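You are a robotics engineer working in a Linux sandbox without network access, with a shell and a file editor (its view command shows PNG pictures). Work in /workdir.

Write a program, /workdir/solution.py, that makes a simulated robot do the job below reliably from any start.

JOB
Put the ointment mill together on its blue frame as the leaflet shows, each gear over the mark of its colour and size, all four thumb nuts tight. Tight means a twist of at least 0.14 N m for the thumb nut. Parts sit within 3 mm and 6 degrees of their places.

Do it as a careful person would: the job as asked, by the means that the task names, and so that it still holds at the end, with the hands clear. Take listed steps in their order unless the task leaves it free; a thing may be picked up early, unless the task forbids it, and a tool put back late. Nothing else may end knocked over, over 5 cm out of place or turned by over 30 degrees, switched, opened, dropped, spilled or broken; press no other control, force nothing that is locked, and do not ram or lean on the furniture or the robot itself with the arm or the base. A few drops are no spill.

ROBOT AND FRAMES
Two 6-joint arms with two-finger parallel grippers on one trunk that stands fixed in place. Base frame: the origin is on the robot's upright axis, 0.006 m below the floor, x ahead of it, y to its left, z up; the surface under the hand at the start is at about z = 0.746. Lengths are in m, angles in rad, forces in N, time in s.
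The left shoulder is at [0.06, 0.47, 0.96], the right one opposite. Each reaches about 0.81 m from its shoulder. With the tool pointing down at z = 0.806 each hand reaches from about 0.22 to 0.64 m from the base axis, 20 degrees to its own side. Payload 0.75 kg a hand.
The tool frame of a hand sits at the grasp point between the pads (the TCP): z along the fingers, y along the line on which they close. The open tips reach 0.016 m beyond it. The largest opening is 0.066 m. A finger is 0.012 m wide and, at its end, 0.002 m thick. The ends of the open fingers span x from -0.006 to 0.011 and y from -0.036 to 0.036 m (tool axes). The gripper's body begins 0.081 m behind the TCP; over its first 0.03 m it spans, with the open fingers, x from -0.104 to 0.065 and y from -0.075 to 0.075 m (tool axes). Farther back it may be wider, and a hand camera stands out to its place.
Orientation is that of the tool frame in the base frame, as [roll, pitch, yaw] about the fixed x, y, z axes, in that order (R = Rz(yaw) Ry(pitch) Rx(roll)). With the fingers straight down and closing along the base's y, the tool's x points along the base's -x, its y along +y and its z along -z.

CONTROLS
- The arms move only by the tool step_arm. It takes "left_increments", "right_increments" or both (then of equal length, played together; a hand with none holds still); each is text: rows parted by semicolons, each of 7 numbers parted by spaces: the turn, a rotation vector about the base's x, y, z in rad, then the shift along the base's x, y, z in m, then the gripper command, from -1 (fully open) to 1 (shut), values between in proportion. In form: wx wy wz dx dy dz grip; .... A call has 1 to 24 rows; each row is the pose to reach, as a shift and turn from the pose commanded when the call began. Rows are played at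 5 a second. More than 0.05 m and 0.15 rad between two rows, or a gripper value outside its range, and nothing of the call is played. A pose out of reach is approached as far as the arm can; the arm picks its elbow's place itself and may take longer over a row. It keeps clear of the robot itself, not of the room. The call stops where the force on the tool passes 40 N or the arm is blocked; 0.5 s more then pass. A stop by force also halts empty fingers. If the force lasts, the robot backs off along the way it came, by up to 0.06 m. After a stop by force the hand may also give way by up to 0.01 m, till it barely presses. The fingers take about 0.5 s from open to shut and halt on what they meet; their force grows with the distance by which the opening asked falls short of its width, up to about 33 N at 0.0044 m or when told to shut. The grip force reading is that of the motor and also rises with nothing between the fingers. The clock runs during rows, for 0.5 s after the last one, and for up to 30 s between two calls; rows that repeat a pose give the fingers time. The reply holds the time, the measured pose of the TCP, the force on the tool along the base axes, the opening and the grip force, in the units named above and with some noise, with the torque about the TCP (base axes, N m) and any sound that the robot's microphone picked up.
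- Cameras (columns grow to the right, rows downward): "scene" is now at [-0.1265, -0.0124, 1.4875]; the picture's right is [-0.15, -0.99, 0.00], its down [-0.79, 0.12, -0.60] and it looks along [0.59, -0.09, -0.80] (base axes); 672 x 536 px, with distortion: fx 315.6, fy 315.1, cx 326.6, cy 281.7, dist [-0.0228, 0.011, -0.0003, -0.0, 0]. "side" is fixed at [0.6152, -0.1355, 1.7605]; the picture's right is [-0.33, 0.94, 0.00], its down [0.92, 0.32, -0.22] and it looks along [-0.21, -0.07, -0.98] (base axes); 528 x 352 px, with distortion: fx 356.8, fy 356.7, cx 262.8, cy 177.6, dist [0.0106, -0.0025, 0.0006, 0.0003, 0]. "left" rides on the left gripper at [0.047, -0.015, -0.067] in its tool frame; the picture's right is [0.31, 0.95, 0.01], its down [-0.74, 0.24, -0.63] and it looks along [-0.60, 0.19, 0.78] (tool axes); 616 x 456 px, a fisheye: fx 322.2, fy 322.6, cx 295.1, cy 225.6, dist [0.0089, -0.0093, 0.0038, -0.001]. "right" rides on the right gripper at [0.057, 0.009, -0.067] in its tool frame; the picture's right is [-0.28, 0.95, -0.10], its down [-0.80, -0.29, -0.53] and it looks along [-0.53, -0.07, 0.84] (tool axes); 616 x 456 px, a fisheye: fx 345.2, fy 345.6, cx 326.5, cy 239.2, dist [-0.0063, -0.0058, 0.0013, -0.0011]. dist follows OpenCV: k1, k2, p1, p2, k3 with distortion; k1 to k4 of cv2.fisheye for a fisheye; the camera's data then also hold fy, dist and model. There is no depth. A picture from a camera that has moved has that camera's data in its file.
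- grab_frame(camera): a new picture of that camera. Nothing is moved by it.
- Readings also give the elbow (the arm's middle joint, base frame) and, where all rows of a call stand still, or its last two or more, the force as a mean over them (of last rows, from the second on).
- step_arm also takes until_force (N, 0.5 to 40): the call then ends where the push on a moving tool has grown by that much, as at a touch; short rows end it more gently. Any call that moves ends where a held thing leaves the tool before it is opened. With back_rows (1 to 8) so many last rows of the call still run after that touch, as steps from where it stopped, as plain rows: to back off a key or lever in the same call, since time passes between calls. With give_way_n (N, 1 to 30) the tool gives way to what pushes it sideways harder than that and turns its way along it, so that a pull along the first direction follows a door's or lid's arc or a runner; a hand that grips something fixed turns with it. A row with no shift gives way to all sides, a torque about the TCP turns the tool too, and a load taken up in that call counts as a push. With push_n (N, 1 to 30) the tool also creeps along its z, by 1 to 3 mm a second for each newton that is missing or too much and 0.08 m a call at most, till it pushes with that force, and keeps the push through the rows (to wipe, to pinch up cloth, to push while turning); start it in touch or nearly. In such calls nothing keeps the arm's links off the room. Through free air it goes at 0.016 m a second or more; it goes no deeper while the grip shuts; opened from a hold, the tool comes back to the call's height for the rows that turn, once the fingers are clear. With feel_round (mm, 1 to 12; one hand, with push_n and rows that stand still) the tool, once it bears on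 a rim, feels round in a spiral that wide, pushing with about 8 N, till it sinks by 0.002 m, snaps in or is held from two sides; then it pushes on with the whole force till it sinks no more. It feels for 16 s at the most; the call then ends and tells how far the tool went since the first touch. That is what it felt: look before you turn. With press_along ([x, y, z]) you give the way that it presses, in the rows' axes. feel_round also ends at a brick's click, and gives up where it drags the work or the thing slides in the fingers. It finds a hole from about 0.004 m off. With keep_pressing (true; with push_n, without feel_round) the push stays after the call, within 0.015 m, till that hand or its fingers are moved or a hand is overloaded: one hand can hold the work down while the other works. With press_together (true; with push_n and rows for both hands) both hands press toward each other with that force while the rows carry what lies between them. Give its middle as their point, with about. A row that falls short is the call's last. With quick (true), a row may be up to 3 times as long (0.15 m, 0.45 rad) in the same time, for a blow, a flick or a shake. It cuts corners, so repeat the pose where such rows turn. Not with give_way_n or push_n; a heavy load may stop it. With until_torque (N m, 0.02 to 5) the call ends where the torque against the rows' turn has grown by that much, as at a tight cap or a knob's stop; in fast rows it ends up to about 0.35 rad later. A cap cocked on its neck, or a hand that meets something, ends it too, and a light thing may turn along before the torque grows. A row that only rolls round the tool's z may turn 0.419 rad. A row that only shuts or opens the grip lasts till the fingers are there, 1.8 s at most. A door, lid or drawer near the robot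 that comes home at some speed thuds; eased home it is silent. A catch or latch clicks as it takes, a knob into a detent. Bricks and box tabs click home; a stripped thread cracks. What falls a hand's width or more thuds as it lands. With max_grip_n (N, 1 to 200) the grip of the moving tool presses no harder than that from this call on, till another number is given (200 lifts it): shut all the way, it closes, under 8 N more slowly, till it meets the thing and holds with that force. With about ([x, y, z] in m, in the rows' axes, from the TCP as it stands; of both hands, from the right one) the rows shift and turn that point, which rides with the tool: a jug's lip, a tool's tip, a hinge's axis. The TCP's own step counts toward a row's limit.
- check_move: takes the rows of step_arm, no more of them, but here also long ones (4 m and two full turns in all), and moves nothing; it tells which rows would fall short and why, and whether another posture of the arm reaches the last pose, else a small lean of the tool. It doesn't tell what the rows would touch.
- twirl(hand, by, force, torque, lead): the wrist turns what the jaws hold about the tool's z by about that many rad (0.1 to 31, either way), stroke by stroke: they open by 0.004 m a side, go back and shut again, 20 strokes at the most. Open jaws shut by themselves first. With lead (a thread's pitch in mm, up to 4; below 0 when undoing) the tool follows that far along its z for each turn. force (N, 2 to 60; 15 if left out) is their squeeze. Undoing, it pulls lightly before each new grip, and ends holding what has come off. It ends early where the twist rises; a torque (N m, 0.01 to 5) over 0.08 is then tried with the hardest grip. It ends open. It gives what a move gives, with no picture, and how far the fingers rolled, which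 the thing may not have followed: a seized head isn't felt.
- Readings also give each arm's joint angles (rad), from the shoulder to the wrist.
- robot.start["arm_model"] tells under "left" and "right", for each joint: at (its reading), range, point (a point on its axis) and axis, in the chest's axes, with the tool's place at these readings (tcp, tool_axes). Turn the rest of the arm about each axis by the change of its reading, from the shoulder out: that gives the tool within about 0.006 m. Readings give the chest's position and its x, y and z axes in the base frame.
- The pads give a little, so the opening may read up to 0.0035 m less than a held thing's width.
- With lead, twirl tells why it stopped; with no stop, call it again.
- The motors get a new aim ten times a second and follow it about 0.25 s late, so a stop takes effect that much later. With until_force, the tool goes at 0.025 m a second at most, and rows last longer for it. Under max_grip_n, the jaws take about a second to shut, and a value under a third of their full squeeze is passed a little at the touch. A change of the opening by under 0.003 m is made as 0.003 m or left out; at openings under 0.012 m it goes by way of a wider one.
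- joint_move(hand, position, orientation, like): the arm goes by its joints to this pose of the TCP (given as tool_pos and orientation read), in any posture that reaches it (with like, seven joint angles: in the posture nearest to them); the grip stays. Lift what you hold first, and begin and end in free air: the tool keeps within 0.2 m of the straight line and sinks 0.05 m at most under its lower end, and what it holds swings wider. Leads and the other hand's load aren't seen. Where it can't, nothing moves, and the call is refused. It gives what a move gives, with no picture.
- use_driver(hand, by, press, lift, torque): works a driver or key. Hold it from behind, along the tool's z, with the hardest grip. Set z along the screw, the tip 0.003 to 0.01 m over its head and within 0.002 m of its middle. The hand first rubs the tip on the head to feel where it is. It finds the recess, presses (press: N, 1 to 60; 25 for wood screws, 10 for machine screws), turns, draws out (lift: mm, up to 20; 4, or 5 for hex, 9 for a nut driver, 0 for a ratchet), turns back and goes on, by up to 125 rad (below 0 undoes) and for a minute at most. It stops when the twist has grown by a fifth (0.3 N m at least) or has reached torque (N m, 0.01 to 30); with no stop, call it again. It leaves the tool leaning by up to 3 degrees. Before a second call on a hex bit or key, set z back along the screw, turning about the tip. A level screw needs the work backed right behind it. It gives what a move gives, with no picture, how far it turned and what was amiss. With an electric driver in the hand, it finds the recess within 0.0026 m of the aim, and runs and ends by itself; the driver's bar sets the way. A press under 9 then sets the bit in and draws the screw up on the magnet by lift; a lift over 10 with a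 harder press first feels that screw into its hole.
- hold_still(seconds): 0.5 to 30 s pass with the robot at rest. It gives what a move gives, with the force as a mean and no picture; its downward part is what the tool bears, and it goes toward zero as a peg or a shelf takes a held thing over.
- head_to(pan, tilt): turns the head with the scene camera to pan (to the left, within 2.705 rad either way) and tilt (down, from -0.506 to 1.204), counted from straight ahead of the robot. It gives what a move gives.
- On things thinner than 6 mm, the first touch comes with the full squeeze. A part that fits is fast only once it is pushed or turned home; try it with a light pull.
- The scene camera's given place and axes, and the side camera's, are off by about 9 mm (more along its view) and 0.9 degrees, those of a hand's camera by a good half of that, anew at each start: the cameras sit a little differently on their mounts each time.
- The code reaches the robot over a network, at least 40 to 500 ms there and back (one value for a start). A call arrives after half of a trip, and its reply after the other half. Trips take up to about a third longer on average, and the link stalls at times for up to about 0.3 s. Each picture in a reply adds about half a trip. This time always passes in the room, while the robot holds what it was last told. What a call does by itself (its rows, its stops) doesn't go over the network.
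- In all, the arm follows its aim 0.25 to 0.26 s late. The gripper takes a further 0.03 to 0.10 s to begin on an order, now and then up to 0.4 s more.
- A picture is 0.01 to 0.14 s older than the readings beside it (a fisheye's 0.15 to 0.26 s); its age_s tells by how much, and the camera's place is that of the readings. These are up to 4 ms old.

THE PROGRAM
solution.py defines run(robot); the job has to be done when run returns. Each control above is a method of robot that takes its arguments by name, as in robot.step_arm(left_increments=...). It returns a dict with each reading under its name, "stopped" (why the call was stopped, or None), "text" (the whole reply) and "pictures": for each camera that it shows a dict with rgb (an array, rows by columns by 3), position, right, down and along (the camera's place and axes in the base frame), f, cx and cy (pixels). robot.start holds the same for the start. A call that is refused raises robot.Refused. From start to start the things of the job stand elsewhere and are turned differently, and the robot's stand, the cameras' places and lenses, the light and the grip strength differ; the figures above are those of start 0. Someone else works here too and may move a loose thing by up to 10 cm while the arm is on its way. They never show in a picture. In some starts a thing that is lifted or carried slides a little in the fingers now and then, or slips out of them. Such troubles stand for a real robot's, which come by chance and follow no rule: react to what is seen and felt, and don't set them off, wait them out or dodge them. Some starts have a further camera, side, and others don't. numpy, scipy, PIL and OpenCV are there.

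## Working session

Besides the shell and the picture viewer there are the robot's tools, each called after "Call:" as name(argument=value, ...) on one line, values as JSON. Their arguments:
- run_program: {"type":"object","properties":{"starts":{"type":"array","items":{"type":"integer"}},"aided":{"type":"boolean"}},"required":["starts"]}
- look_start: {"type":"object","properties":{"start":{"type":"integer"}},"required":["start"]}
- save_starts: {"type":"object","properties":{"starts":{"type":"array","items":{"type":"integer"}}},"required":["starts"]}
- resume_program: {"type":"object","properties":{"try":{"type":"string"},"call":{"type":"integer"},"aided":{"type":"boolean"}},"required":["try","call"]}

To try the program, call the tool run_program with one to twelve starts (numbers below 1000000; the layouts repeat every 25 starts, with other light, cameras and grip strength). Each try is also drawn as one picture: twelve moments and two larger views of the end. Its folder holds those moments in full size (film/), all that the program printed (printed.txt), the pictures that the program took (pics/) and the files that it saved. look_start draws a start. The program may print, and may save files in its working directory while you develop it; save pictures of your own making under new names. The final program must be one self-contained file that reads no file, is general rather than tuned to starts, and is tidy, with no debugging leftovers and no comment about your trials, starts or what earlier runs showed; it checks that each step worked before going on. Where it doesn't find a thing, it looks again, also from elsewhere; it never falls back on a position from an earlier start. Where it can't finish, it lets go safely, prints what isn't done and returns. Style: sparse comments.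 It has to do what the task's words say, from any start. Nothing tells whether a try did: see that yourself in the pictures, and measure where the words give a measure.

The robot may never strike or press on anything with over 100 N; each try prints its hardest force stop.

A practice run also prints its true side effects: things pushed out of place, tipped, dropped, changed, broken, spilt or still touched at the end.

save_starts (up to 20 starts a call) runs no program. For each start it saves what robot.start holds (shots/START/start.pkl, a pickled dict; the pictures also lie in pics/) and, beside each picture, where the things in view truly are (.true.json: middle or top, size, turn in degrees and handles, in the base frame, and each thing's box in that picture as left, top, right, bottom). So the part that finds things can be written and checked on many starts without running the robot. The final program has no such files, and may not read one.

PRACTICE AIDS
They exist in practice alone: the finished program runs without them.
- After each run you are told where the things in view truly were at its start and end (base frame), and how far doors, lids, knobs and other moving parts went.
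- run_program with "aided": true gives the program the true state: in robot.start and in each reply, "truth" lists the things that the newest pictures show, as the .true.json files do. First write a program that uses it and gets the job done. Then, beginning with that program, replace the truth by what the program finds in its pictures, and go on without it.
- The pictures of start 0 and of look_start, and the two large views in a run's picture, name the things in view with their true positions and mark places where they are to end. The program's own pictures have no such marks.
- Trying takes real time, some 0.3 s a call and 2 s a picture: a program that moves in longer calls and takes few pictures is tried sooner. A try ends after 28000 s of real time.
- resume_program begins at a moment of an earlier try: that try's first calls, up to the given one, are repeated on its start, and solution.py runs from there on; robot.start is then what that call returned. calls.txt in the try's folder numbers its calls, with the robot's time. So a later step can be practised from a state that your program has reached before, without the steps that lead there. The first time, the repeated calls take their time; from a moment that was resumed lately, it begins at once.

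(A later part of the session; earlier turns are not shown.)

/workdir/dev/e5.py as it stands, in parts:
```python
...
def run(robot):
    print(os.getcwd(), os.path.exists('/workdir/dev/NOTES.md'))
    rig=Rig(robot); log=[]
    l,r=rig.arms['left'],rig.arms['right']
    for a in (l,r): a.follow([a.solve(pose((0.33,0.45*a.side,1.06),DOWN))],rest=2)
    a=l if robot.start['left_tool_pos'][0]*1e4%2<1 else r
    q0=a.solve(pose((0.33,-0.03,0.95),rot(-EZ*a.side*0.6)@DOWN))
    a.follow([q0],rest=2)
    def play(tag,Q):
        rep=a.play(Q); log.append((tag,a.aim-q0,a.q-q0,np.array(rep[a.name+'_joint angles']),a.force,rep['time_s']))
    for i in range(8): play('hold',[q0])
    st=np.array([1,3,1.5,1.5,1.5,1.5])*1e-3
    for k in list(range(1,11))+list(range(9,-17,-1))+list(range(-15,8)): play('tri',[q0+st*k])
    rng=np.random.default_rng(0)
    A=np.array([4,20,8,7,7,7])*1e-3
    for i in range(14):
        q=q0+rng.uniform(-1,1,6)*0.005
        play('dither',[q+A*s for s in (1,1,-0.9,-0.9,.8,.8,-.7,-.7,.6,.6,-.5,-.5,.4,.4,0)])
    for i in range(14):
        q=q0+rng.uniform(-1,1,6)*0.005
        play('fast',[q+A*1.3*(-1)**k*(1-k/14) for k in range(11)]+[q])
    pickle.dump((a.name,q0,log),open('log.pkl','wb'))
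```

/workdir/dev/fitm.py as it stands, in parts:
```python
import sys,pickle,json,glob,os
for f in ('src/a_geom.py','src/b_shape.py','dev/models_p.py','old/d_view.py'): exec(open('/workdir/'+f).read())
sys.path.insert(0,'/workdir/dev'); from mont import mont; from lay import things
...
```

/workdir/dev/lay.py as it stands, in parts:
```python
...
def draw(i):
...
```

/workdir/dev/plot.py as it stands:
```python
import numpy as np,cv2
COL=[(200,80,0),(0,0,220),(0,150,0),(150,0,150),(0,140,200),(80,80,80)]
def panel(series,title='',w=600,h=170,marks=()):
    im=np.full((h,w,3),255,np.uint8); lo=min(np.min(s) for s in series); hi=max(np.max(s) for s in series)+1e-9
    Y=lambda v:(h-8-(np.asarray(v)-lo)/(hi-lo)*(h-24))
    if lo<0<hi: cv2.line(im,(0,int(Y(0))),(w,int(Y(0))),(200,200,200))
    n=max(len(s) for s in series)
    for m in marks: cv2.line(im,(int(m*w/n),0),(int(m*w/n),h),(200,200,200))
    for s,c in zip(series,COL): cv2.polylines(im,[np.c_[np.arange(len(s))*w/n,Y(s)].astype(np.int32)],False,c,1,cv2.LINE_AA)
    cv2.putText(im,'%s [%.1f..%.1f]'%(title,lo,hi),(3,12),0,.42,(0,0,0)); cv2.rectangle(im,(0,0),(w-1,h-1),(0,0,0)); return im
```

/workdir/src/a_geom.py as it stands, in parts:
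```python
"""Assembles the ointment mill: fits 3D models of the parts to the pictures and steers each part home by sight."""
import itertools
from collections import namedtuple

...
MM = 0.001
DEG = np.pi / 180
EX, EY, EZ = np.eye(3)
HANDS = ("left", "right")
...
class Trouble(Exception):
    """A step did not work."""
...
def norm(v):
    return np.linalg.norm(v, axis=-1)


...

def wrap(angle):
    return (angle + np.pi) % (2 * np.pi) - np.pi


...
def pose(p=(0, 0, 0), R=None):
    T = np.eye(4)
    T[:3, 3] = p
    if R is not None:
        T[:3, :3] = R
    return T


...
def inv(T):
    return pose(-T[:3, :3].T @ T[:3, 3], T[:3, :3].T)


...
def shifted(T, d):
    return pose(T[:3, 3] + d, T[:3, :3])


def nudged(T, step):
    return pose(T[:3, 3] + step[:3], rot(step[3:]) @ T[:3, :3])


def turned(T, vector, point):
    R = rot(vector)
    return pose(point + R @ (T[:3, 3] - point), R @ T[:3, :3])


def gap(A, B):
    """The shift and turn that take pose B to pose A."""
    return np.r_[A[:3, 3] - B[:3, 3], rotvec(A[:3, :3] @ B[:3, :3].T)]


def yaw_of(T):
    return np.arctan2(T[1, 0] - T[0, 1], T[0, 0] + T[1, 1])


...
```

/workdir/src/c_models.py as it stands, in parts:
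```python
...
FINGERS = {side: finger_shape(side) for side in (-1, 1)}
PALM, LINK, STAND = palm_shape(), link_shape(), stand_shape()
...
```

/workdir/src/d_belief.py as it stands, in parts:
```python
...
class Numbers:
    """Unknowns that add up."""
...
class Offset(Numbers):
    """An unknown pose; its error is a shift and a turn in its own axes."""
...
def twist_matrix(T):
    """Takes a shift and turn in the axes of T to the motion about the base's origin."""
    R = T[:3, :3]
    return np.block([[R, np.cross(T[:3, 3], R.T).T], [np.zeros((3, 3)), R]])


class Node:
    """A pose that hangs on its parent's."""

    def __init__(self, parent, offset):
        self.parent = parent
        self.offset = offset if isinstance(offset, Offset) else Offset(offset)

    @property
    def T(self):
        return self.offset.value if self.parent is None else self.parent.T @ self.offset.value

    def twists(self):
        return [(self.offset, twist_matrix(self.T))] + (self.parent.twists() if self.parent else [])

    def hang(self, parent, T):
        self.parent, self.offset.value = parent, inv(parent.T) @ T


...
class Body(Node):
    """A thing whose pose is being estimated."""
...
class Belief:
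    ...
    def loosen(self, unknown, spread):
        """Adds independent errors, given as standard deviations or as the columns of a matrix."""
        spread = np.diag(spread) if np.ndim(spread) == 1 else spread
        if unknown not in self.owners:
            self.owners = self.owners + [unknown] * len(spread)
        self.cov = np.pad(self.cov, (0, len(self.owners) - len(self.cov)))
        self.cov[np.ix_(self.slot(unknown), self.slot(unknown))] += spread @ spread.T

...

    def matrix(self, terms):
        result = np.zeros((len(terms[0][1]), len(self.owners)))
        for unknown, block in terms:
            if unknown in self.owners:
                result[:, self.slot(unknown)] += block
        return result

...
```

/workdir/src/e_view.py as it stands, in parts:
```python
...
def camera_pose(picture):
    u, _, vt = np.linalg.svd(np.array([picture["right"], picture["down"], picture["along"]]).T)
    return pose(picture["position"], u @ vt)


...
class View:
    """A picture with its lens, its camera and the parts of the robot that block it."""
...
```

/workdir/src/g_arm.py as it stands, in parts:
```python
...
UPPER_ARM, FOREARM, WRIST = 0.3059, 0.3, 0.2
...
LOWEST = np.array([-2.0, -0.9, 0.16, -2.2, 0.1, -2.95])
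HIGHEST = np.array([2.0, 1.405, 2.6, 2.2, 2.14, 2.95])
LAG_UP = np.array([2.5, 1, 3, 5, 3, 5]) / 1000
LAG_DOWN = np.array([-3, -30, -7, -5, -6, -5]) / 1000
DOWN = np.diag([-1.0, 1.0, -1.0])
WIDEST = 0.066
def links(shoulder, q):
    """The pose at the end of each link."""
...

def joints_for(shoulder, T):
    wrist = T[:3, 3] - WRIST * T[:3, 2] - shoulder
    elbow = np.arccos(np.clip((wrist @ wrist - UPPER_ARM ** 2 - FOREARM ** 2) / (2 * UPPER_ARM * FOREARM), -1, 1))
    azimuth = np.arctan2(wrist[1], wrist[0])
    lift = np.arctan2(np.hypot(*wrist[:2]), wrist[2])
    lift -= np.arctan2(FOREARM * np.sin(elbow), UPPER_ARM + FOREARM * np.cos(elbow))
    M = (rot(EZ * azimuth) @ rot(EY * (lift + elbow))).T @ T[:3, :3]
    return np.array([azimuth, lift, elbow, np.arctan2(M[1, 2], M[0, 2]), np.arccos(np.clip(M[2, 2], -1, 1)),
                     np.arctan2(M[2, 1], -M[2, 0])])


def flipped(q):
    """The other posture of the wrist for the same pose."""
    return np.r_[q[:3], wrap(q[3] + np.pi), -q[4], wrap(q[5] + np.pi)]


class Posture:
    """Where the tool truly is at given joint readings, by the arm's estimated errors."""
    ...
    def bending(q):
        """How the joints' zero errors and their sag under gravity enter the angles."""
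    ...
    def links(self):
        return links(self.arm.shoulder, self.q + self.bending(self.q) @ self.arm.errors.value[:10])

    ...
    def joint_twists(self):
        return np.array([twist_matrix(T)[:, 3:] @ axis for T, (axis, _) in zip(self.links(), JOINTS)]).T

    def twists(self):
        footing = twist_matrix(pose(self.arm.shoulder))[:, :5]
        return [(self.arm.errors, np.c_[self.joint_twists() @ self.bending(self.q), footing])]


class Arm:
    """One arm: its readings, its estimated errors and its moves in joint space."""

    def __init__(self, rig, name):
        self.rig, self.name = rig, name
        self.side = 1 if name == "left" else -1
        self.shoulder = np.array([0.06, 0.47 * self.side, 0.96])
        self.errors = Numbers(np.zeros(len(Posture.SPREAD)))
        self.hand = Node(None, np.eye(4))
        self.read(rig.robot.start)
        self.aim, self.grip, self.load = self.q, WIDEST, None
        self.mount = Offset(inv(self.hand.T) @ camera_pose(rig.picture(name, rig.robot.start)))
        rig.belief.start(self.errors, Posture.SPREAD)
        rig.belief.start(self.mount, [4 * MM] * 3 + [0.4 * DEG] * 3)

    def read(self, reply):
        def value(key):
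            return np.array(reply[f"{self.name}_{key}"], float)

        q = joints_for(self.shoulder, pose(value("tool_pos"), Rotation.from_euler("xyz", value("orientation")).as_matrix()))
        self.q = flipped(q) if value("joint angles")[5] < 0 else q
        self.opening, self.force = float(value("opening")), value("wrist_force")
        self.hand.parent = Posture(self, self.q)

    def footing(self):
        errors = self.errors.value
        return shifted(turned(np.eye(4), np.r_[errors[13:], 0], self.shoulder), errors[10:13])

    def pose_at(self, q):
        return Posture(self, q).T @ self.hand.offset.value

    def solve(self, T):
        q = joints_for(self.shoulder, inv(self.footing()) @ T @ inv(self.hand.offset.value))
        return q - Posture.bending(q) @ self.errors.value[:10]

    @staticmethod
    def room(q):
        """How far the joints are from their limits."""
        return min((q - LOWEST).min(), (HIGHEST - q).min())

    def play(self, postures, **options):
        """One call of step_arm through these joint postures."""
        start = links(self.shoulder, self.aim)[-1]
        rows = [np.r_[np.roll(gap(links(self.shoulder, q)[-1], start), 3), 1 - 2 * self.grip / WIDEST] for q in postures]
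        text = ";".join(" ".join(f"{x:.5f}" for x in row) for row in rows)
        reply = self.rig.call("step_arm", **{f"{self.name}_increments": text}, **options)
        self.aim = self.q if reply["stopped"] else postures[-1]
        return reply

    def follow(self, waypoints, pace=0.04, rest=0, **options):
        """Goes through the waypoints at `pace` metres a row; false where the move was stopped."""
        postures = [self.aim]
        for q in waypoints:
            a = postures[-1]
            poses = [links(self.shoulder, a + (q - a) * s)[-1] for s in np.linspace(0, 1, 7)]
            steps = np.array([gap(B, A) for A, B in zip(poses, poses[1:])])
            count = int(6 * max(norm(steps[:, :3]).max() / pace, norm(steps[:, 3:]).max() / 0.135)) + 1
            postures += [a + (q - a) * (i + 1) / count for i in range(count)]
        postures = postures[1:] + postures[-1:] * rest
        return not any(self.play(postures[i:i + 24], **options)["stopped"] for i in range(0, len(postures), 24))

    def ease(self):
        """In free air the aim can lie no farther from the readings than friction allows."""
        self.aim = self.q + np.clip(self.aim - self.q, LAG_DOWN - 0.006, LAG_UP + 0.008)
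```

View /workdir/tmp/m.png

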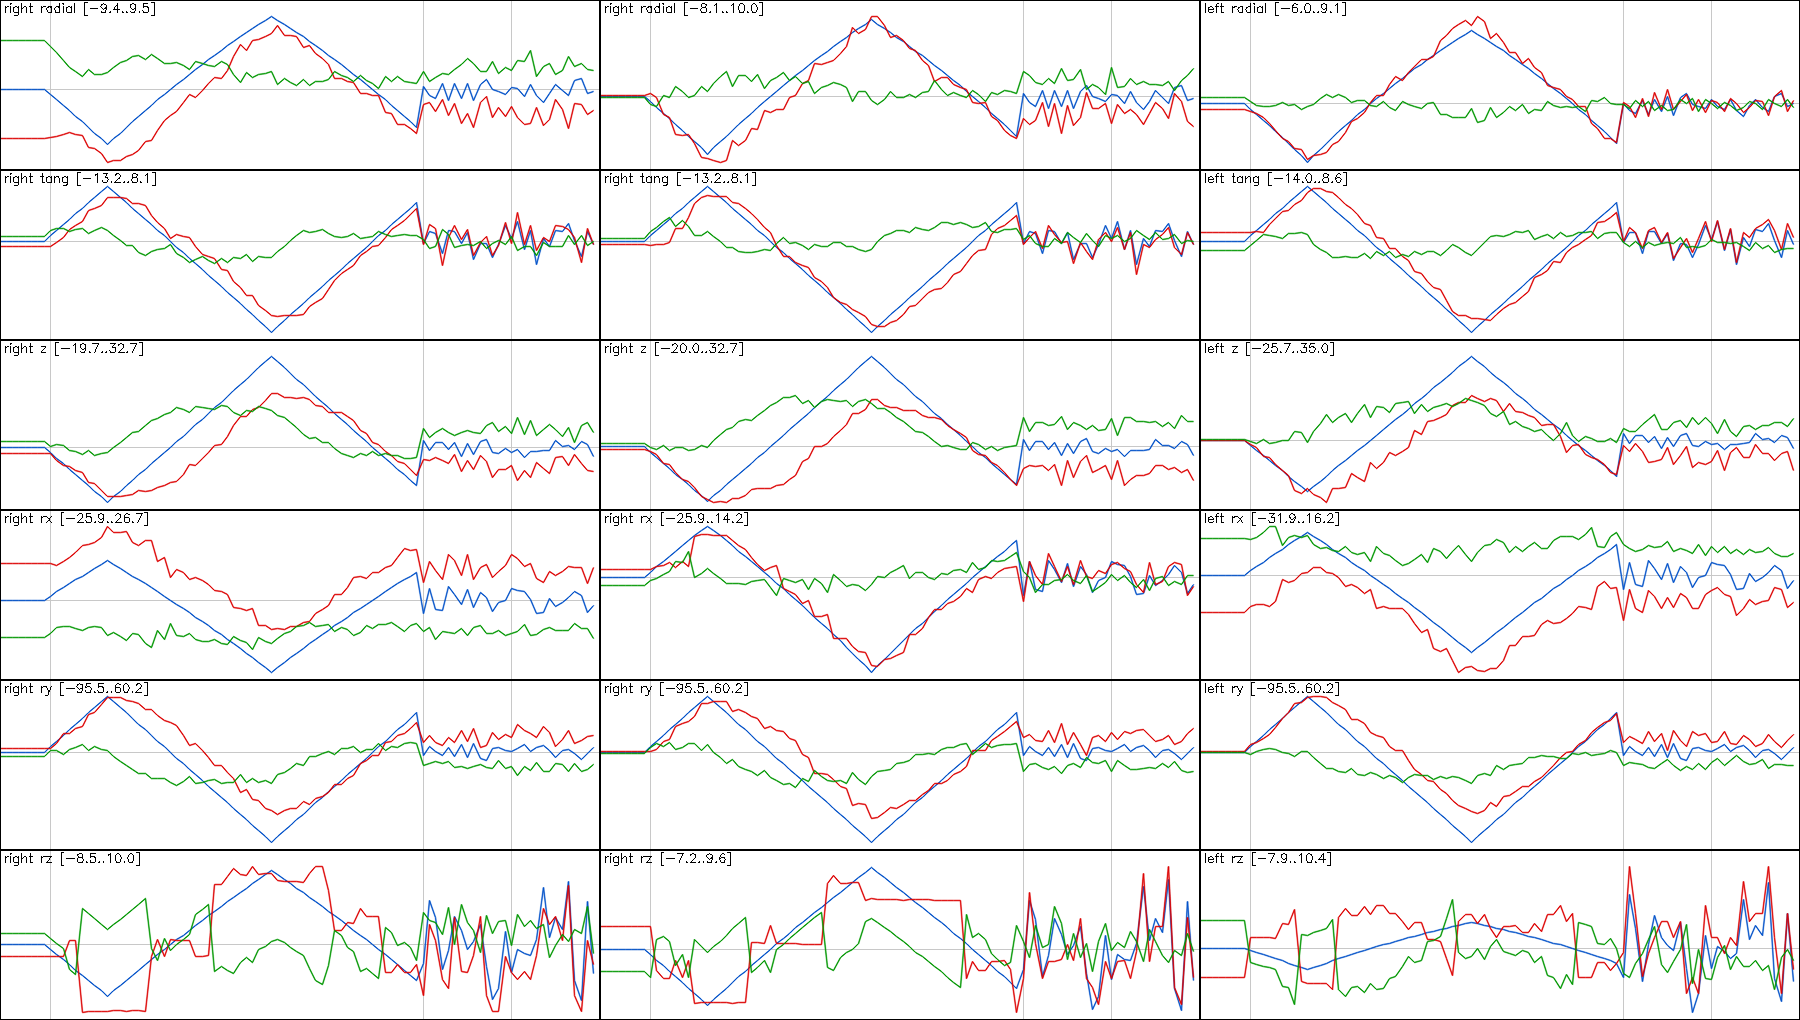

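```bash
cd /workdir
cat dev/e3.py; cut -c1-260 runs/006_start0/printed.txt | tail -32
```

```text
def run(robot):
    t0=time.time()
    b=B(robot); h='right'
    cmd=[b.pose(h)[0]+[0,0,0.004],DOWN]; log=[]
    def to(q,n=1,tag=''):
        p,R=fk(h,q); d=p-cmd[0]; w=logr(R@cmd[1].T)
        r=b.rows(h,[[*(w*(i+1)/n),*(d*(i+1)/n),b.grip[h]] for i in range(n)])
        cmd[:]=p,R; log.append((tag,q.copy(),ik(h,*b.pose(h)),r[h+'_joint angles'],r[h+'_wrist_force'],r[h+'_ft_torque'],r['time_s']))
    q0=ik(h,np.array([0.38,-0.12,0.92]),toolR(0))
    to(q0,10)
    for j in range(6):
        st=0.003 if j<3 else 0.006
        for k in list(range(1,7))+list(range(5,-7,-1))+list(range(-5,1)):
            q=q0.copy();q[j]+=st*k;to(q,1,j)
    for i in range(3): to(q0,5,'hold')
    pickle.dump(log,open('log.pkl','wb'))
    print('real',time.time()-t0,b.last['time_s'])
    b.go('right',[0.36,-0.03,0.9],toolR(0),it=2)
    for yaw,t in ((-1.57,0.9),(-0.6,0.8),(-2.4,0.8)):
        b.go('left',[0.35,0.1,0.92],toolR(yaw,t))
        b.look('left',[0.36,-0.03,0.93],0.19,yaw,t)
    b.go('left',[0.3,0.3,0.95],toolR(0,-0.6))
    b.go('right',[0.3,-0.2,0.85],toolR(0,-0.6))
    for hh in ('left','right'):
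        for g in (-1,-0.3,0.4,1):
            r=b.setgrip(hh,g); p=b.shot(hh); print(hh,g,r[hh+'_opening'],r[hh+'_finger_force'],b.n-1)
            p['opening']=r[hh+'_opening'];p['tool']=b.pose(hh);pickle.dump(p,open('shot%02d.pkl'%(b.n-1),'wb'))
    b.go('right',[0.35,-0.2,0.95],toolR(0))
    a=np.radians(-19); ex=np.array([np.cos(a),np.sin(a),0]); ey=np.array([-np.sin(a),np.cos(a),0])
    c=np.array([0.499,-0.168,0])-ey*0.0593+ex*0.012
    b.setgrip('right',-0.3)
    b.go('right',c+[0,0,0.92],toolR(a),it=2)
    b.go('right',c+[0,0,0.82],toolR(a),it=2); p=b.shot('right')
    r=b.setgrip('right',1); print(r['right_opening'],r['right_finger_force'])
    for i in range(5):
        r=b.rel('right',[-0.025,-0.002,0],v=0.005,hold=1); p=b.shot('side')
        print(r['right_tool_pos'],r['right_orientation'],r['right_wrist_force'],[ (o['centre'],o['yaw']) for o in p['reply']['truth'] if o['name']=='mill frame'])
    b.rel('right',[0.01,0,0])
    b.setgrip('right',-0.3)
    b.rel('right',[0,0,0.15])
    print('real',time.time()-t0,b.last['time_s'])
real 87.78733825683594 122.4
go right [ 0.36 -0.03  0.9 ] err mm [ 23.3 -81.4  13. ] deg [-0.6055  0.122  -1.4084] F [-6.6, -13.3, 0.2] []
go right [ 0.36 -0.03  0.9 ] err mm [ 23.5 -81.3  13. ] deg [-0.6055  0.122  -1.4084] F [-6.9, -14.0, -0.2] []
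go left [0.35 0.1  0.92] err mm [-5.4 -5.4  8.3] deg [-0.1117  0.4487 -1.4017] F [0.0, -0.3, 3.8] []
go left [0.3392 0.0758 0.9263] err mm [-4.8406  2.2227 -3.3138] deg [ 0.2862  0.5572 -0.7324] F [-4.7, 4.8, 2.9] []
go left [0.35 0.1  0.92] err mm [-1.7 -7.4 -6.3] deg [ -1.6652  -0.167  -19.2843] F [3.8, -6.4, -3.3] []
go left [0.2611 0.0126 0.9369] err mm [ 86.157   78.5189 -22.094 ] deg [ -1.4364  -0.7753 -19.5219] F [5.7, -6.9, -4.3] []
go left [0.35 0.1  0.92] err mm [-4.3 -8.9 -6. ] deg [-1.2082  0.4967 82.9716] F [0.9, -5.0, -4.7] []
go left [0.4239 0.0566 0.9369] err mm [ 2.472  -2.2971  6.806 ] deg [-0.6175  1.8513  0.0236] F [-15.4, 10.3, -0.6] []
go left [0.3  0.3  0.95] err mm [-0.2 -1.9  0.7] deg [ 0.4111  0.7413 -1.2886] F [8.4, -4.1, -2.9] []
go right [ 0.3  -0.2   0.85] err mm [4.  1.3 6.9] deg [ 0.7374 -1.0918 -0.9897] F [0.3, 0.2, 2.8] []
left -1 0.0659 0.0 3
left -0.3 0.043 0.0 4
left 0.4 0.02 0.1 5
left 1 0.0 26.0 6
right -1 0.0659 0.1 7
right -0.3 0.043 0.0 8
right 0.4 0.02 0.1 9
right 1 0.0 25.5 10
go right [ 0.35 -0.2   0.95] err mm [ 1.5  0.6 -9. ] deg [-0.7799  1.3745  0.1006] F [9.4, 7.9, 0.0] []
go right [ 0.491 -0.228  0.92 ] err mm [ 0.56   -2.0239  2.6   ] deg [ 0.0625 -0.8084  0.2897] F [-10.0, -6.0, -1.8] []
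go right [ 0.491 -0.228  0.92 ] err mm [-0.74    0.2761  0.5   ] deg [ 0.0221 -0.0076 -0.1135] F [-12.4, -7.6, -1.5] []
go right [ 0.491 -0.228  0.82 ] err mm [-0.34    1.7761  8.1   ] deg [ 0.2091 -0.3755 -0.1699] F [1.4, 0.5, 3.3] []
go right [ 0.491 -0.228  0.82 ] err mm [-2.74    0.6761 -2.9   ] deg [-0.2258  0.5025 -0.1694] F [-4.7, -3.0, 3.3] []
0.016 32.8
[0.48, -0.2289, 0.8172] [3.114, 0.032, 2.815] [29.7, 15.1, -0.6] [([0.492, -0.172, 0.81], -110.0)]
[0.4586, -0.2356, 0.8173] [3.115, 0.032, 2.792] [29.6, 13.2, 0.0] [([0.475, -0.18, 0.81], -111.0)]
[0.4373, -0.2411, 0.817] [3.119, 0.03, 2.77] [30.4, 11.8, -0.1] [([0.457, -0.187, 0.81], -112.0)]
[0.4136, -0.2462, 0.8167] [3.121, 0.03, 2.754] [27.9, 9.7, -0.9] [([0.437, -0.194, 0.81], -113.0)]
[0.3874, -0.2499, 0.8162] [3.124, 0.026, 2.735] [26.7, 6.6, -3.7] [([0.415, -0.199, 0.81], -114.0)]
real 146.45630645751953 177.2
```

Call:
save_starts(starts=[25,26,27,28,29,50,52,75,77,100,102,127])

```text
shots/25: start.pkl, pics/000_scene.true.json, pics/000_right.true.json, pics/000_left.true.json, pics/000_side.true.json
shots/26: start.pkl, pics/000_scene.true.json, pics/000_right.true.json, pics/000_left.true.json, pics/000_side.true.json
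shots/27: start.pkl, pics/000_scene.true.json, pics/000_right.true.json, pics/000_left.true.json, pics/000_side.true.json
shots/28: start.pkl, pics/000_scene.true.json, pics/000_right.true.json, pics/000_left.true.json, pics/000_side.true.json
shots/29: start.pkl, pics/000_scene.true.json, pics/000_right.true.json, pics/000_left.true.json, pics/000_side.true.json
shots/50: start.pkl, pics/000_scene.true.json, pics/000_right.true.json, pics/000_left.true.json, pics/000_side.true.json
shots/52: start.pkl, pics/000_scene.true.json, pics/000_right.true.json, pics/000_left.true.json, pics/000_side.true.json
shots/75: start.pkl, pics/000_scene.true.json, pics/000_right.true.json, pics/000_left.true.json, pics/000_side.true.json
shots/77: start.pkl, pics/000_scene.true.json, pics/000_right.true.json, pics/000_left.true.json, pics/000_side.true.json
shots/100: start.pkl, pics/000_scene.true.json, pics/000_right.true.json, pics/000_left.true.json, pics/000_side.true.json
shots/102: start.pkl, pics/000_scene.true.json, pics/000_right.true.json, pics/000_left.true.json, pics/000_side.true.json
shots/127: start.pkl, pics/000_scene.true.json, pics/000_right.true.json, pics/000_left.true.json, pics/000_side.true.json
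```

```bash
cd /workdir && python3 - <<'E'
import sys; sys.path.insert(0,'dev')
from lay import *
L=[draw(i) for i in (0,25,50,75,100,2,27,52,77,102,127,1,26,3,28)]
cv2.imwrite('/workdir/tmp/m.png',np.vstack([np.hstack(L[5*k:5*k+5]) for k in range(3)]))
E
```

```text
(no output)
```

View /workdir/tmp/m.png

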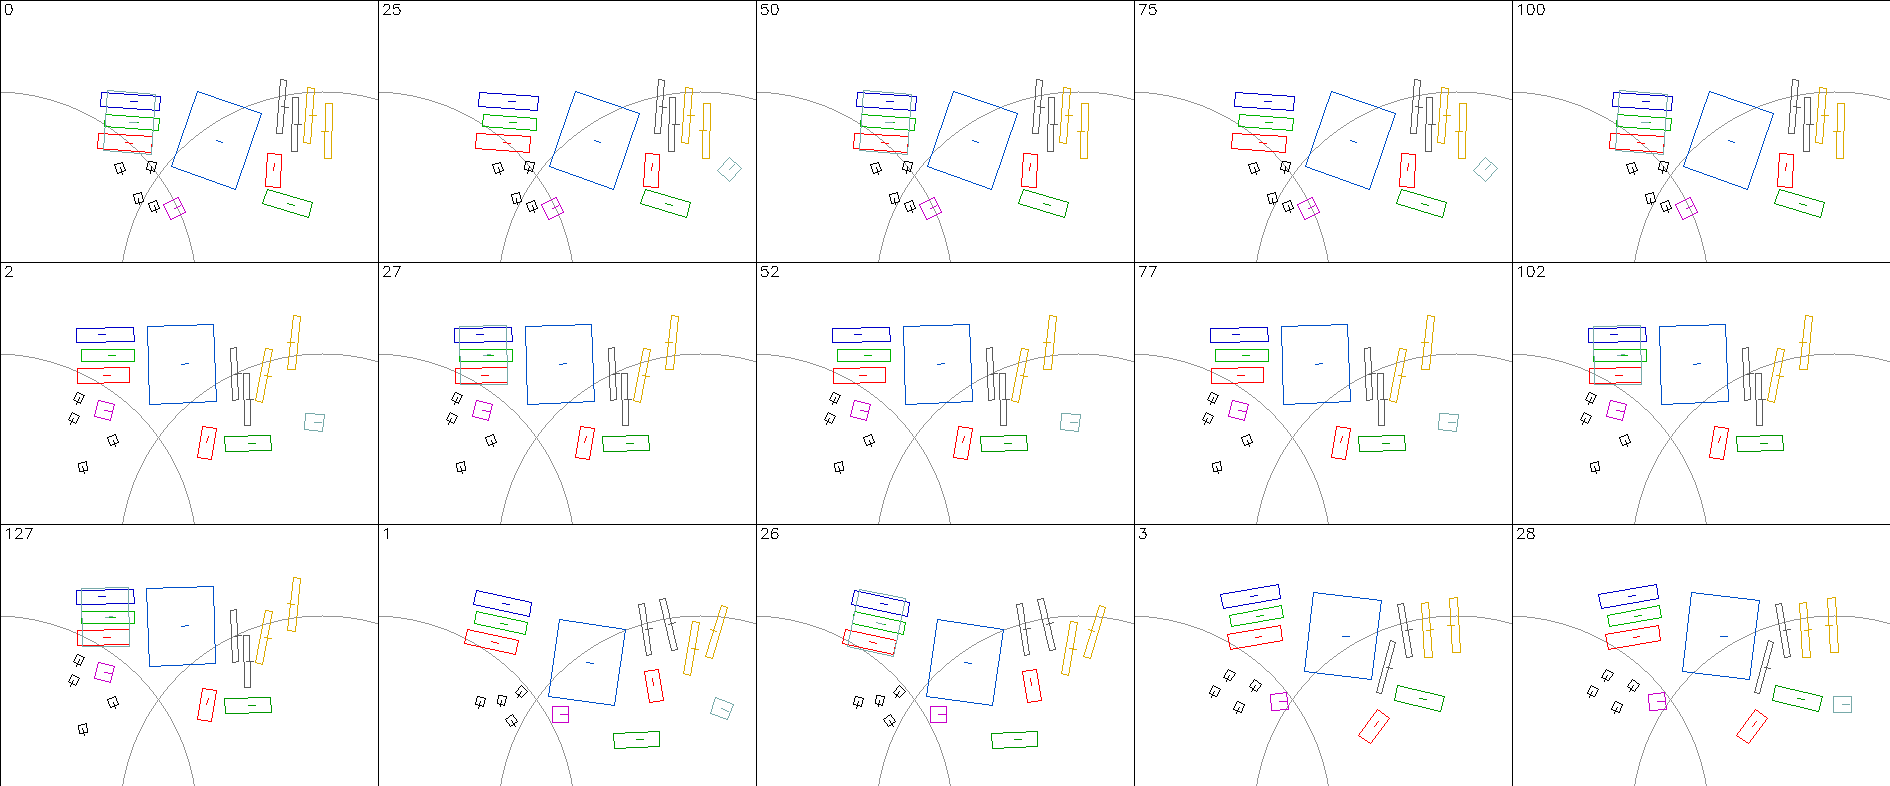

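```bash
cd /workdir && python3 - <<'E'
import re
def sub(f,a,b):
    s=open(f).read(); assert s.count(a)==1,(f,a,s.count(a)); open(f,'w').write(s.replace(a,b))
open('dev/ed.py','w').write('''def sub(f,a,b):
    f='/workdir/src/'+f if '/' not in f else f
    s=open(f).read(); assert s.count(a)==1,(f,a,s.count(a)); open(f,'w').write(s.replace(a,b))
def redef(f,name,new):
    """replace a function or method by name"""
    import ast
    f='/workdir/src/'+f; s=open(f).read(); N=[n for n in ast.walk(ast.parse(s)) if isinstance(n,ast.FunctionDef) and n.name==name]; assert len(N)==1,(f,name,len(N))
    n=N[0]; L=s.split('\\n'); a=min([n.lineno]+[d.lineno for d in n.decorator_list])-1
    L[a:n.end_lineno+(not new)]=new.strip('\\n').split('\\n') if new else []; open(f,'w').write('\\n'.join(L))
''')
E
python3 - <<'E'
import sys; sys.path.insert(0,'/workdir/dev'); from ed import *
sub('d_belief.py','''    def matrix(self, terms):''','''    def pass_on(self, old, keep, spread):
        """A new offset that keeps a share of the old one, which stays as it is from now on."""
        new = Offset(nudged(np.eye(4), keep * gap(old.value, np.eye(4))))
        factor = np.array([keep if owner is old else 1.0 for owner in self.owners])
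        self.owners = [new if owner is old else owner for owner in self.owners]
        self.cov = self.cov * np.outer(factor, factor)
        self.loosen(new, np.sqrt(1 - keep ** 2) * spread)
        return new

    def matrix(self, terms):''')
sub('a_geom.py','''def wrap(angle):''','''def capped(v, length):
    return v * min(1.0, length / max(norm(v), 1e-12))


def wrap(angle):''')
sub('a_geom.py','''def yaw_of(T):''','''def line(A, B, spacing):
    """Poses from A, which is left out, to B."""
    step = gap(B, A)
    count = int(max(norm(step[:3]) / spacing, norm(step[3:]) / 0.1)) + 1
    return [nudged(A, step * (i + 1) / count) for i in range(count)]


def yaw_of(T):''')
sub('a_geom.py','import itertools\n','import copy\nimport itertools\n')
sub('e_view.py','''    @property
    def eye(self):''','''    def moved(self, T):
        """The same lens at another pose."""
        view = copy.copy(self)
        view.T = T
        return view

    @property
    def eye(self):''')
sub('g_arm.py','''def joints_for(shoulder, T):
    wrist = T[:3, 3] - WRIST * T[:3, 2] - shoulder
''','''def joints_for(shoulder, T, least_bend=0.0):
    """The joint angles for a pose, or for the nearest one at that height where the arm is too short."""
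    wrist = T[:3, 3] - WRIST * T[:3, 2] - shoulder
    longest = UPPER_ARM ** 2 + FOREARM ** 2 + 2 * UPPER_ARM * FOREARM * np.cos(least_bend)
    wrist[:2] = capped(wrist[:2], np.sqrt(max(longest - wrist[2] ** 2, 1e-4)))
''')
sub('g_arm.py','''        return [(self.arm.errors, np.c_[self.joint_twists() @ self.bending(self.q), footing])]
''','''        return [(self.arm.errors, np.c_[self.joint_twists() @ self.bending(self.q), footing])]

    def slack(self):
        """How far the hand may still be from that, in its own axes."""
        joints = np.linalg.solve(twist_matrix(self.T), self.joint_twists()) * np.repeat([0.001, 0.002], 3)
        return np.c_[joints, np.diag(np.repeat([0.2 * MM, 0.0005], 3))]
''')
s=open('/workdir/src/g_arm.py').read(); s=s[:s.index('class Arm:')]+'''class Arm:
    """One arm: its readings, its estimated errors and its moves."""

    def __init__(self, rig, name):
        self.rig, self.name = rig, name
        self.side = 1 if name == "left" else -1
        self.shoulder = np.array([0.06, 0.47 * self.side, 0.96])
        self.parking = pose((0.33, 0.45 * self.side, 1.06), DOWN)
        self.errors = Numbers(np.zeros(len(Posture.SPREAD)))
        self.hand, self.q = Node(None, np.eye(4)), np.zeros(6)
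        self.grip, self.load, self.other, self.view = WIDEST, None, None, None
        self.read(rig.robot.start)
        self.aim = self.q
        self.mount = Offset(inv(self.hand.T) @ camera_pose(rig.picture(name, rig.robot.start)))
        rig.belief.start(self.errors, Posture.SPREAD)
        rig.belief.start(self.mount, [4 * MM] * 3 + [0.4 * DEG] * 3)

    def read(self, reply):
        def value(key):
            return np.array(reply[f"{self.name}_{key}"], float)

        R = Rotation.from_euler("xyz", value("orientation")).as_matrix()
        q = joints_for(self.shoulder, pose(value("tool_pos"), R))
        q = flipped(q) if value("joint angles")[5] < 0 else q
        self.opening, self.force = float(value("opening")), value("wrist_force")
        if norm(q - self.q) > 1e-4:
            keep, self.q = np.exp(-2 * norm(q - self.q)), q
            self.hand.parent = Posture(self, q)
            slack = self.hand.parent.slack() * (2 if self.load else 1)
            self.hand.offset = self.rig.belief.pass_on(self.hand.offset, keep, slack)

    def bodies(self):
        """The fingers, the palm and the forearm as they stand now."""
        hand = Node(self.hand.parent, self.hand.offset)
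        return [*(Body("finger", FINGERS[side], hand, pose(EY * side * self.opening / 2)) for side in (-1, 1)),
                Body("palm", PALM, hand, np.eye(4)), Body("forearm", LINK, None, links(self.shoulder, self.q)[3])]

    def footing(self):
        errors = self.errors.value
        return shifted(turned(np.eye(4), np.r_[errors[13:], 0], self.shoulder), errors[10:13])

    def pose_at(self, q):
        return Posture(self, q).T @ self.hand.offset.value

    @property
    def aimed(self):
        return self.pose_at(self.aim)

    def solve(self, T):
        errors = self.errors.value[:10]
        true = joints_for(self.shoulder, inv(self.footing()) @ T @ inv(self.hand.offset.value), LOWEST[2] + errors[2])
        return true - Posture.bending(true - Posture.bending(true) @ errors) @ errors

    @staticmethod
    def room(q):
        """How far the joints are from their limits."""
        return min((q - LOWEST).min(), (HIGHEST - q).min())

    def play(self, postures, **options):
        """One call of step_arm through these joint postures."""
        start, grip = links(self.shoulder, self.aim)[-1], 1 - 2 * self.grip / WIDEST
        rows = [np.r_[np.roll(gap(links(self.shoulder, q)[-1], start), 3), grip] for q in postures]
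        text = ";".join(" ".join(f"{x:.5f}" for x in row) for row in rows)
        reply = self.rig.call("step_arm", **{f"{self.name}_increments": text}, **options)
        self.aim = self.q if reply["stopped"] else postures[-1]
        return reply

    def follow(self, waypoints, pace=0.04):
        """Goes through the postures at `pace` metres a row; false where the move was stopped."""
        postures = [self.aim]
        for q in np.clip(waypoints, LOWEST - 0.02, HIGHEST + 0.02):
            a = postures[-1]
            poses = [links(self.shoulder, between)[-1] for between in np.linspace(a, q, 7)]
            steps = np.array([gap(B, A) for A, B in zip(poses, poses[1:])])
            count = int(6 * max(norm(steps[:, :3]).max() / pace, norm(steps[:, 3:]).max() / 0.135)) + 1
            postures += list(np.linspace(a, q, count + 1)[1:])
        return not any(self.play(postures[i:i + 24])["stopped"] for i in range(1, len(postures), 24))

    def glide(self, shift, turn=(0, 0, 0), about=None, pace=0.012):
        """Moves the aim along a straight line."""
        start = self.aimed
        end = shifted(turned(start, turn, start[:3, 3] if about is None else about), shift)
        return self.follow([self.solve(T) for T in line(start, end, pace)])

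    def settle(self, rider, target, within=0.6 * MM, tries=6):
        """Steers a pose that rides on the hand to the target. The shoulder sticks going up, so it comes from above."""
        for _ in range(tries):
            error = gap(target, rider.T)
            if norm(error[:2]) < within and abs(error[2]) < within + MM and norm(error[3:]) < within / 0.05:
                return True
            rise = error[2] + 4 * MM if error[2] > within + MM else min(0.0, error[2] + 0.5 * MM)
            gain = 1.0 if norm(error[:2]) > 3 * MM else 0.8
            if not self.glide(np.r_[gain * error[:2], rise], 0.7 * error[3:], rider.T[:3, 3]):
                raise Trouble(f"the {self.name} hand met something")
            if norm((self.aimed - self.hand.T)[:2, 3]) > 0.025 or abs((self.aimed - self.hand.T)[2, 3] - 0.012) > 0.03:
                self.relax()
                raise Trouble(f"the {self.name} hand can't get to its place")
        return False

    def ease(self):
        """In free air the aim can lie no farther from the readings than friction allows."""
        step = gap(self.aimed, self.hand.T)
        if norm(step[:2]) > 0.012 or abs(step[2] - 0.008) > 0.018 or norm(step[3:]) > 0.07:
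            self.aim = self.solve(shifted(self.hand.T, EZ * 6 * MM))
            return False
        return True

    def relax(self):
        self.follow([self.q], 0.01)

    def set_grip(self, opening):
        self.grip = opening
        self.play([self.aim] * 2)


class Rig:
    """The robot's controls and cameras."""

    def __init__(self, robot, belief):
        self.robot, self.belief, self.head, self.still = robot, belief, None, True
        self.arms = [Arm(self, name) for name in HANDS]
        self.arms[0].other, self.arms[1].other = self.arms[::-1]

    def call(self, control, **arguments):
        try:
            reply = getattr(self.robot, control)(**arguments)
        except self.robot.Refused as refusal:
            raise Trouble(f"{control} was refused: {refusal}") from refusal
        self.still = control == "hold_still"
        for arm in self.arms:
            arm.read(reply)
        return reply

    def picture(self, camera, reply=None):
        if reply is None or camera not in reply["pictures"]:
            if not self.still:
                self.call("hold_still", seconds=0.5)
            reply = self.robot.grab_frame(camera=camera)
        return reply["pictures"][camera]

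    def look(self, arm):
        picture = self.picture(arm.name)
        fingers = arm.bodies()[:2]
        arm.view = View(picture, Node(fingers[0].parent, arm.mount), fingers + arm.other.bodies())
        return arm.view

    def turn_head(self, pan, tilt):
        self.call("head_to", pan=pan, tilt=tilt)
        self.head = None

    def overview(self):
        picture = self.picture("scene")
        self.head = self.head or Node(None, camera_pose(picture))
        return View(picture, self.head, [body for arm in self.arms for body in arm.bodies()])


'''
s=s.replace('''LAG_UP = np.array([2.5, 1, 3, 5, 3, 5]) / 1000
LAG_DOWN = np.array([-3, -30, -7, -5, -6, -5]) / 1000
''','''SAG = 0.014
''')
open('/workdir/src/g_arm.py','w').write(s)
E
cat tmp/t.py | head -30; cat tmp/t2.py | head -30
```

```text
exec(open('dev/fing.py').read()); exec(open('src/c_models.py').read())
rv=rot;Rz=lambda a:rot(EZ*a);exec(open('dev/kin0.py').read())
M=pickle.load(open('dev/mounts.pkl','rb'))
def true(h,T):
    x={'left':[13.4,-5,14.4,-41.6,-53.2,-25.8,-6.9,2.6,.9],'right':[3.85,-1.56,.5,-13.6,14.8,32.7,2.75,.5,-.7]}[h];x=np.array(x)/1000
    p,R=fk(h,ik(h,T[:3,3],T[:3,:3])+x[:6]);return pose(p+x[6:],R)
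TR=true('right',pose((0.3835,-0.1113,0.913),rot(np.array([-.6055,.122,-1.4084])*DEG)@np.diag([-1,1,-1])))
hand=lambda T,g=.066:[Body(PALM,T)]+[Body(FINGERS[e],T@pose(EY*e*g/2)) for e in (-1,1)]
ims=[]
for i in (0,2):
    p=pickle.load(open('runs/006_start0/shot%02d.pkl'%i,'rb')); v=View(p,true('left',camera_pose(p)@inv(D[0].T0))@M[0]); v.rgb=(255*(v.rgb/255.)**.6).astype(np.uint8)
    im=overlay(v,hand(TR),sc=2)[::-1,::-1]; ims.append(im[:620,400:920].copy())
for k in (52,53,56):
    v=D[k];v.T=M[k]; ims.append(overlay(v,hand(np.eye(4),v.g),sc=.84)[::-1,::-1].copy())
mont(ims,'tmp/m.png',cols=3)
s=pickle.load(open('shots/0/start.pkl','rb'))
v=View(s['pictures']['scene'],camera_pose(s['pictures']['scene'])); r=v.rays([[80,383],[480,341]]); n1=unit(np.cross(*r)); d1=n1@v.eye
w=View(s['pictures']['side'],camera_pose(s['pictures']['side']))
for px in ([260,89],[500,172]):
    r=w.rays(px); print(w.eye+r*(d1-n1@w.eye)/(n1@r))
p=pickle.load(open('runs/006_start0/shot02.pkl','rb')); w=View(p,true('left',camera_pose(p)@inv(D[0].T0))@M[0])
for px in ([1530-1232,283],[1700-1232,375],[1700-1232,430]):
    r=w.rays([615-px[0],455-px[1]]); print(w.eye+r*(d1-n1@w.eye)/(n1@r), w.eye+r*(0.16-w.eye[0])/r[0])
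__name__='x'; exec(open('dev/cal.py').read())
R0.js=0.0003
oj=World.judge; SC=[]
def j(self,p,v):
    s=oj(self,p,v); SC.append((s,p.T)); return s
World.judge=j
for n in map(int,sys.argv[1:]):
    r=R0(n); r.calibrate(); S=r.scale.value[0]; G=pose(r.frame.T[:3,3]-truthT(r.tf,S)[:3,3])
    w=World(); w.belief,w.table,w.scale,w.frame=r.belief,r.table,r.scale,r.frame
    V=[r.views[i] for i in (0,1,2,3,5,6,9,10,11,13,14)]
    for v in r.views[1:]:
        if v not in V: w.belief.drop(v.camera.parent.offset)
    t=time.time()
    for k in KIT:
        SC.clear(); TT=[G@truthT(o,S) for o in r.truth if o['name'].endswith(k.name)]
        F=w.find(k,V,count=len(TT))
        def ok(T): return any(norm(T[:2,3]-A[:2,3])<.004 and (k.turns>2 or abs(wrap((yaw_of(T)-yaw_of(A))*k.turns))<.1) for A in TT)
        good=[s for s,T in SC if ok(T)]; bad=sorted([(round(float(s),2),int(min(norm(T[:2,3]-A[:2,3]) for A in TT)*1000)) for s,T in SC if not ok(T)])[::-1]
        print(n,k.name,[int(ok(p.T)) for p in F],np.array([min(good),max(good)]) if good else None,'bad',bad[:1],[b for b in bad if b[1]>30][:1])
    print('time',time.time()-t)
```

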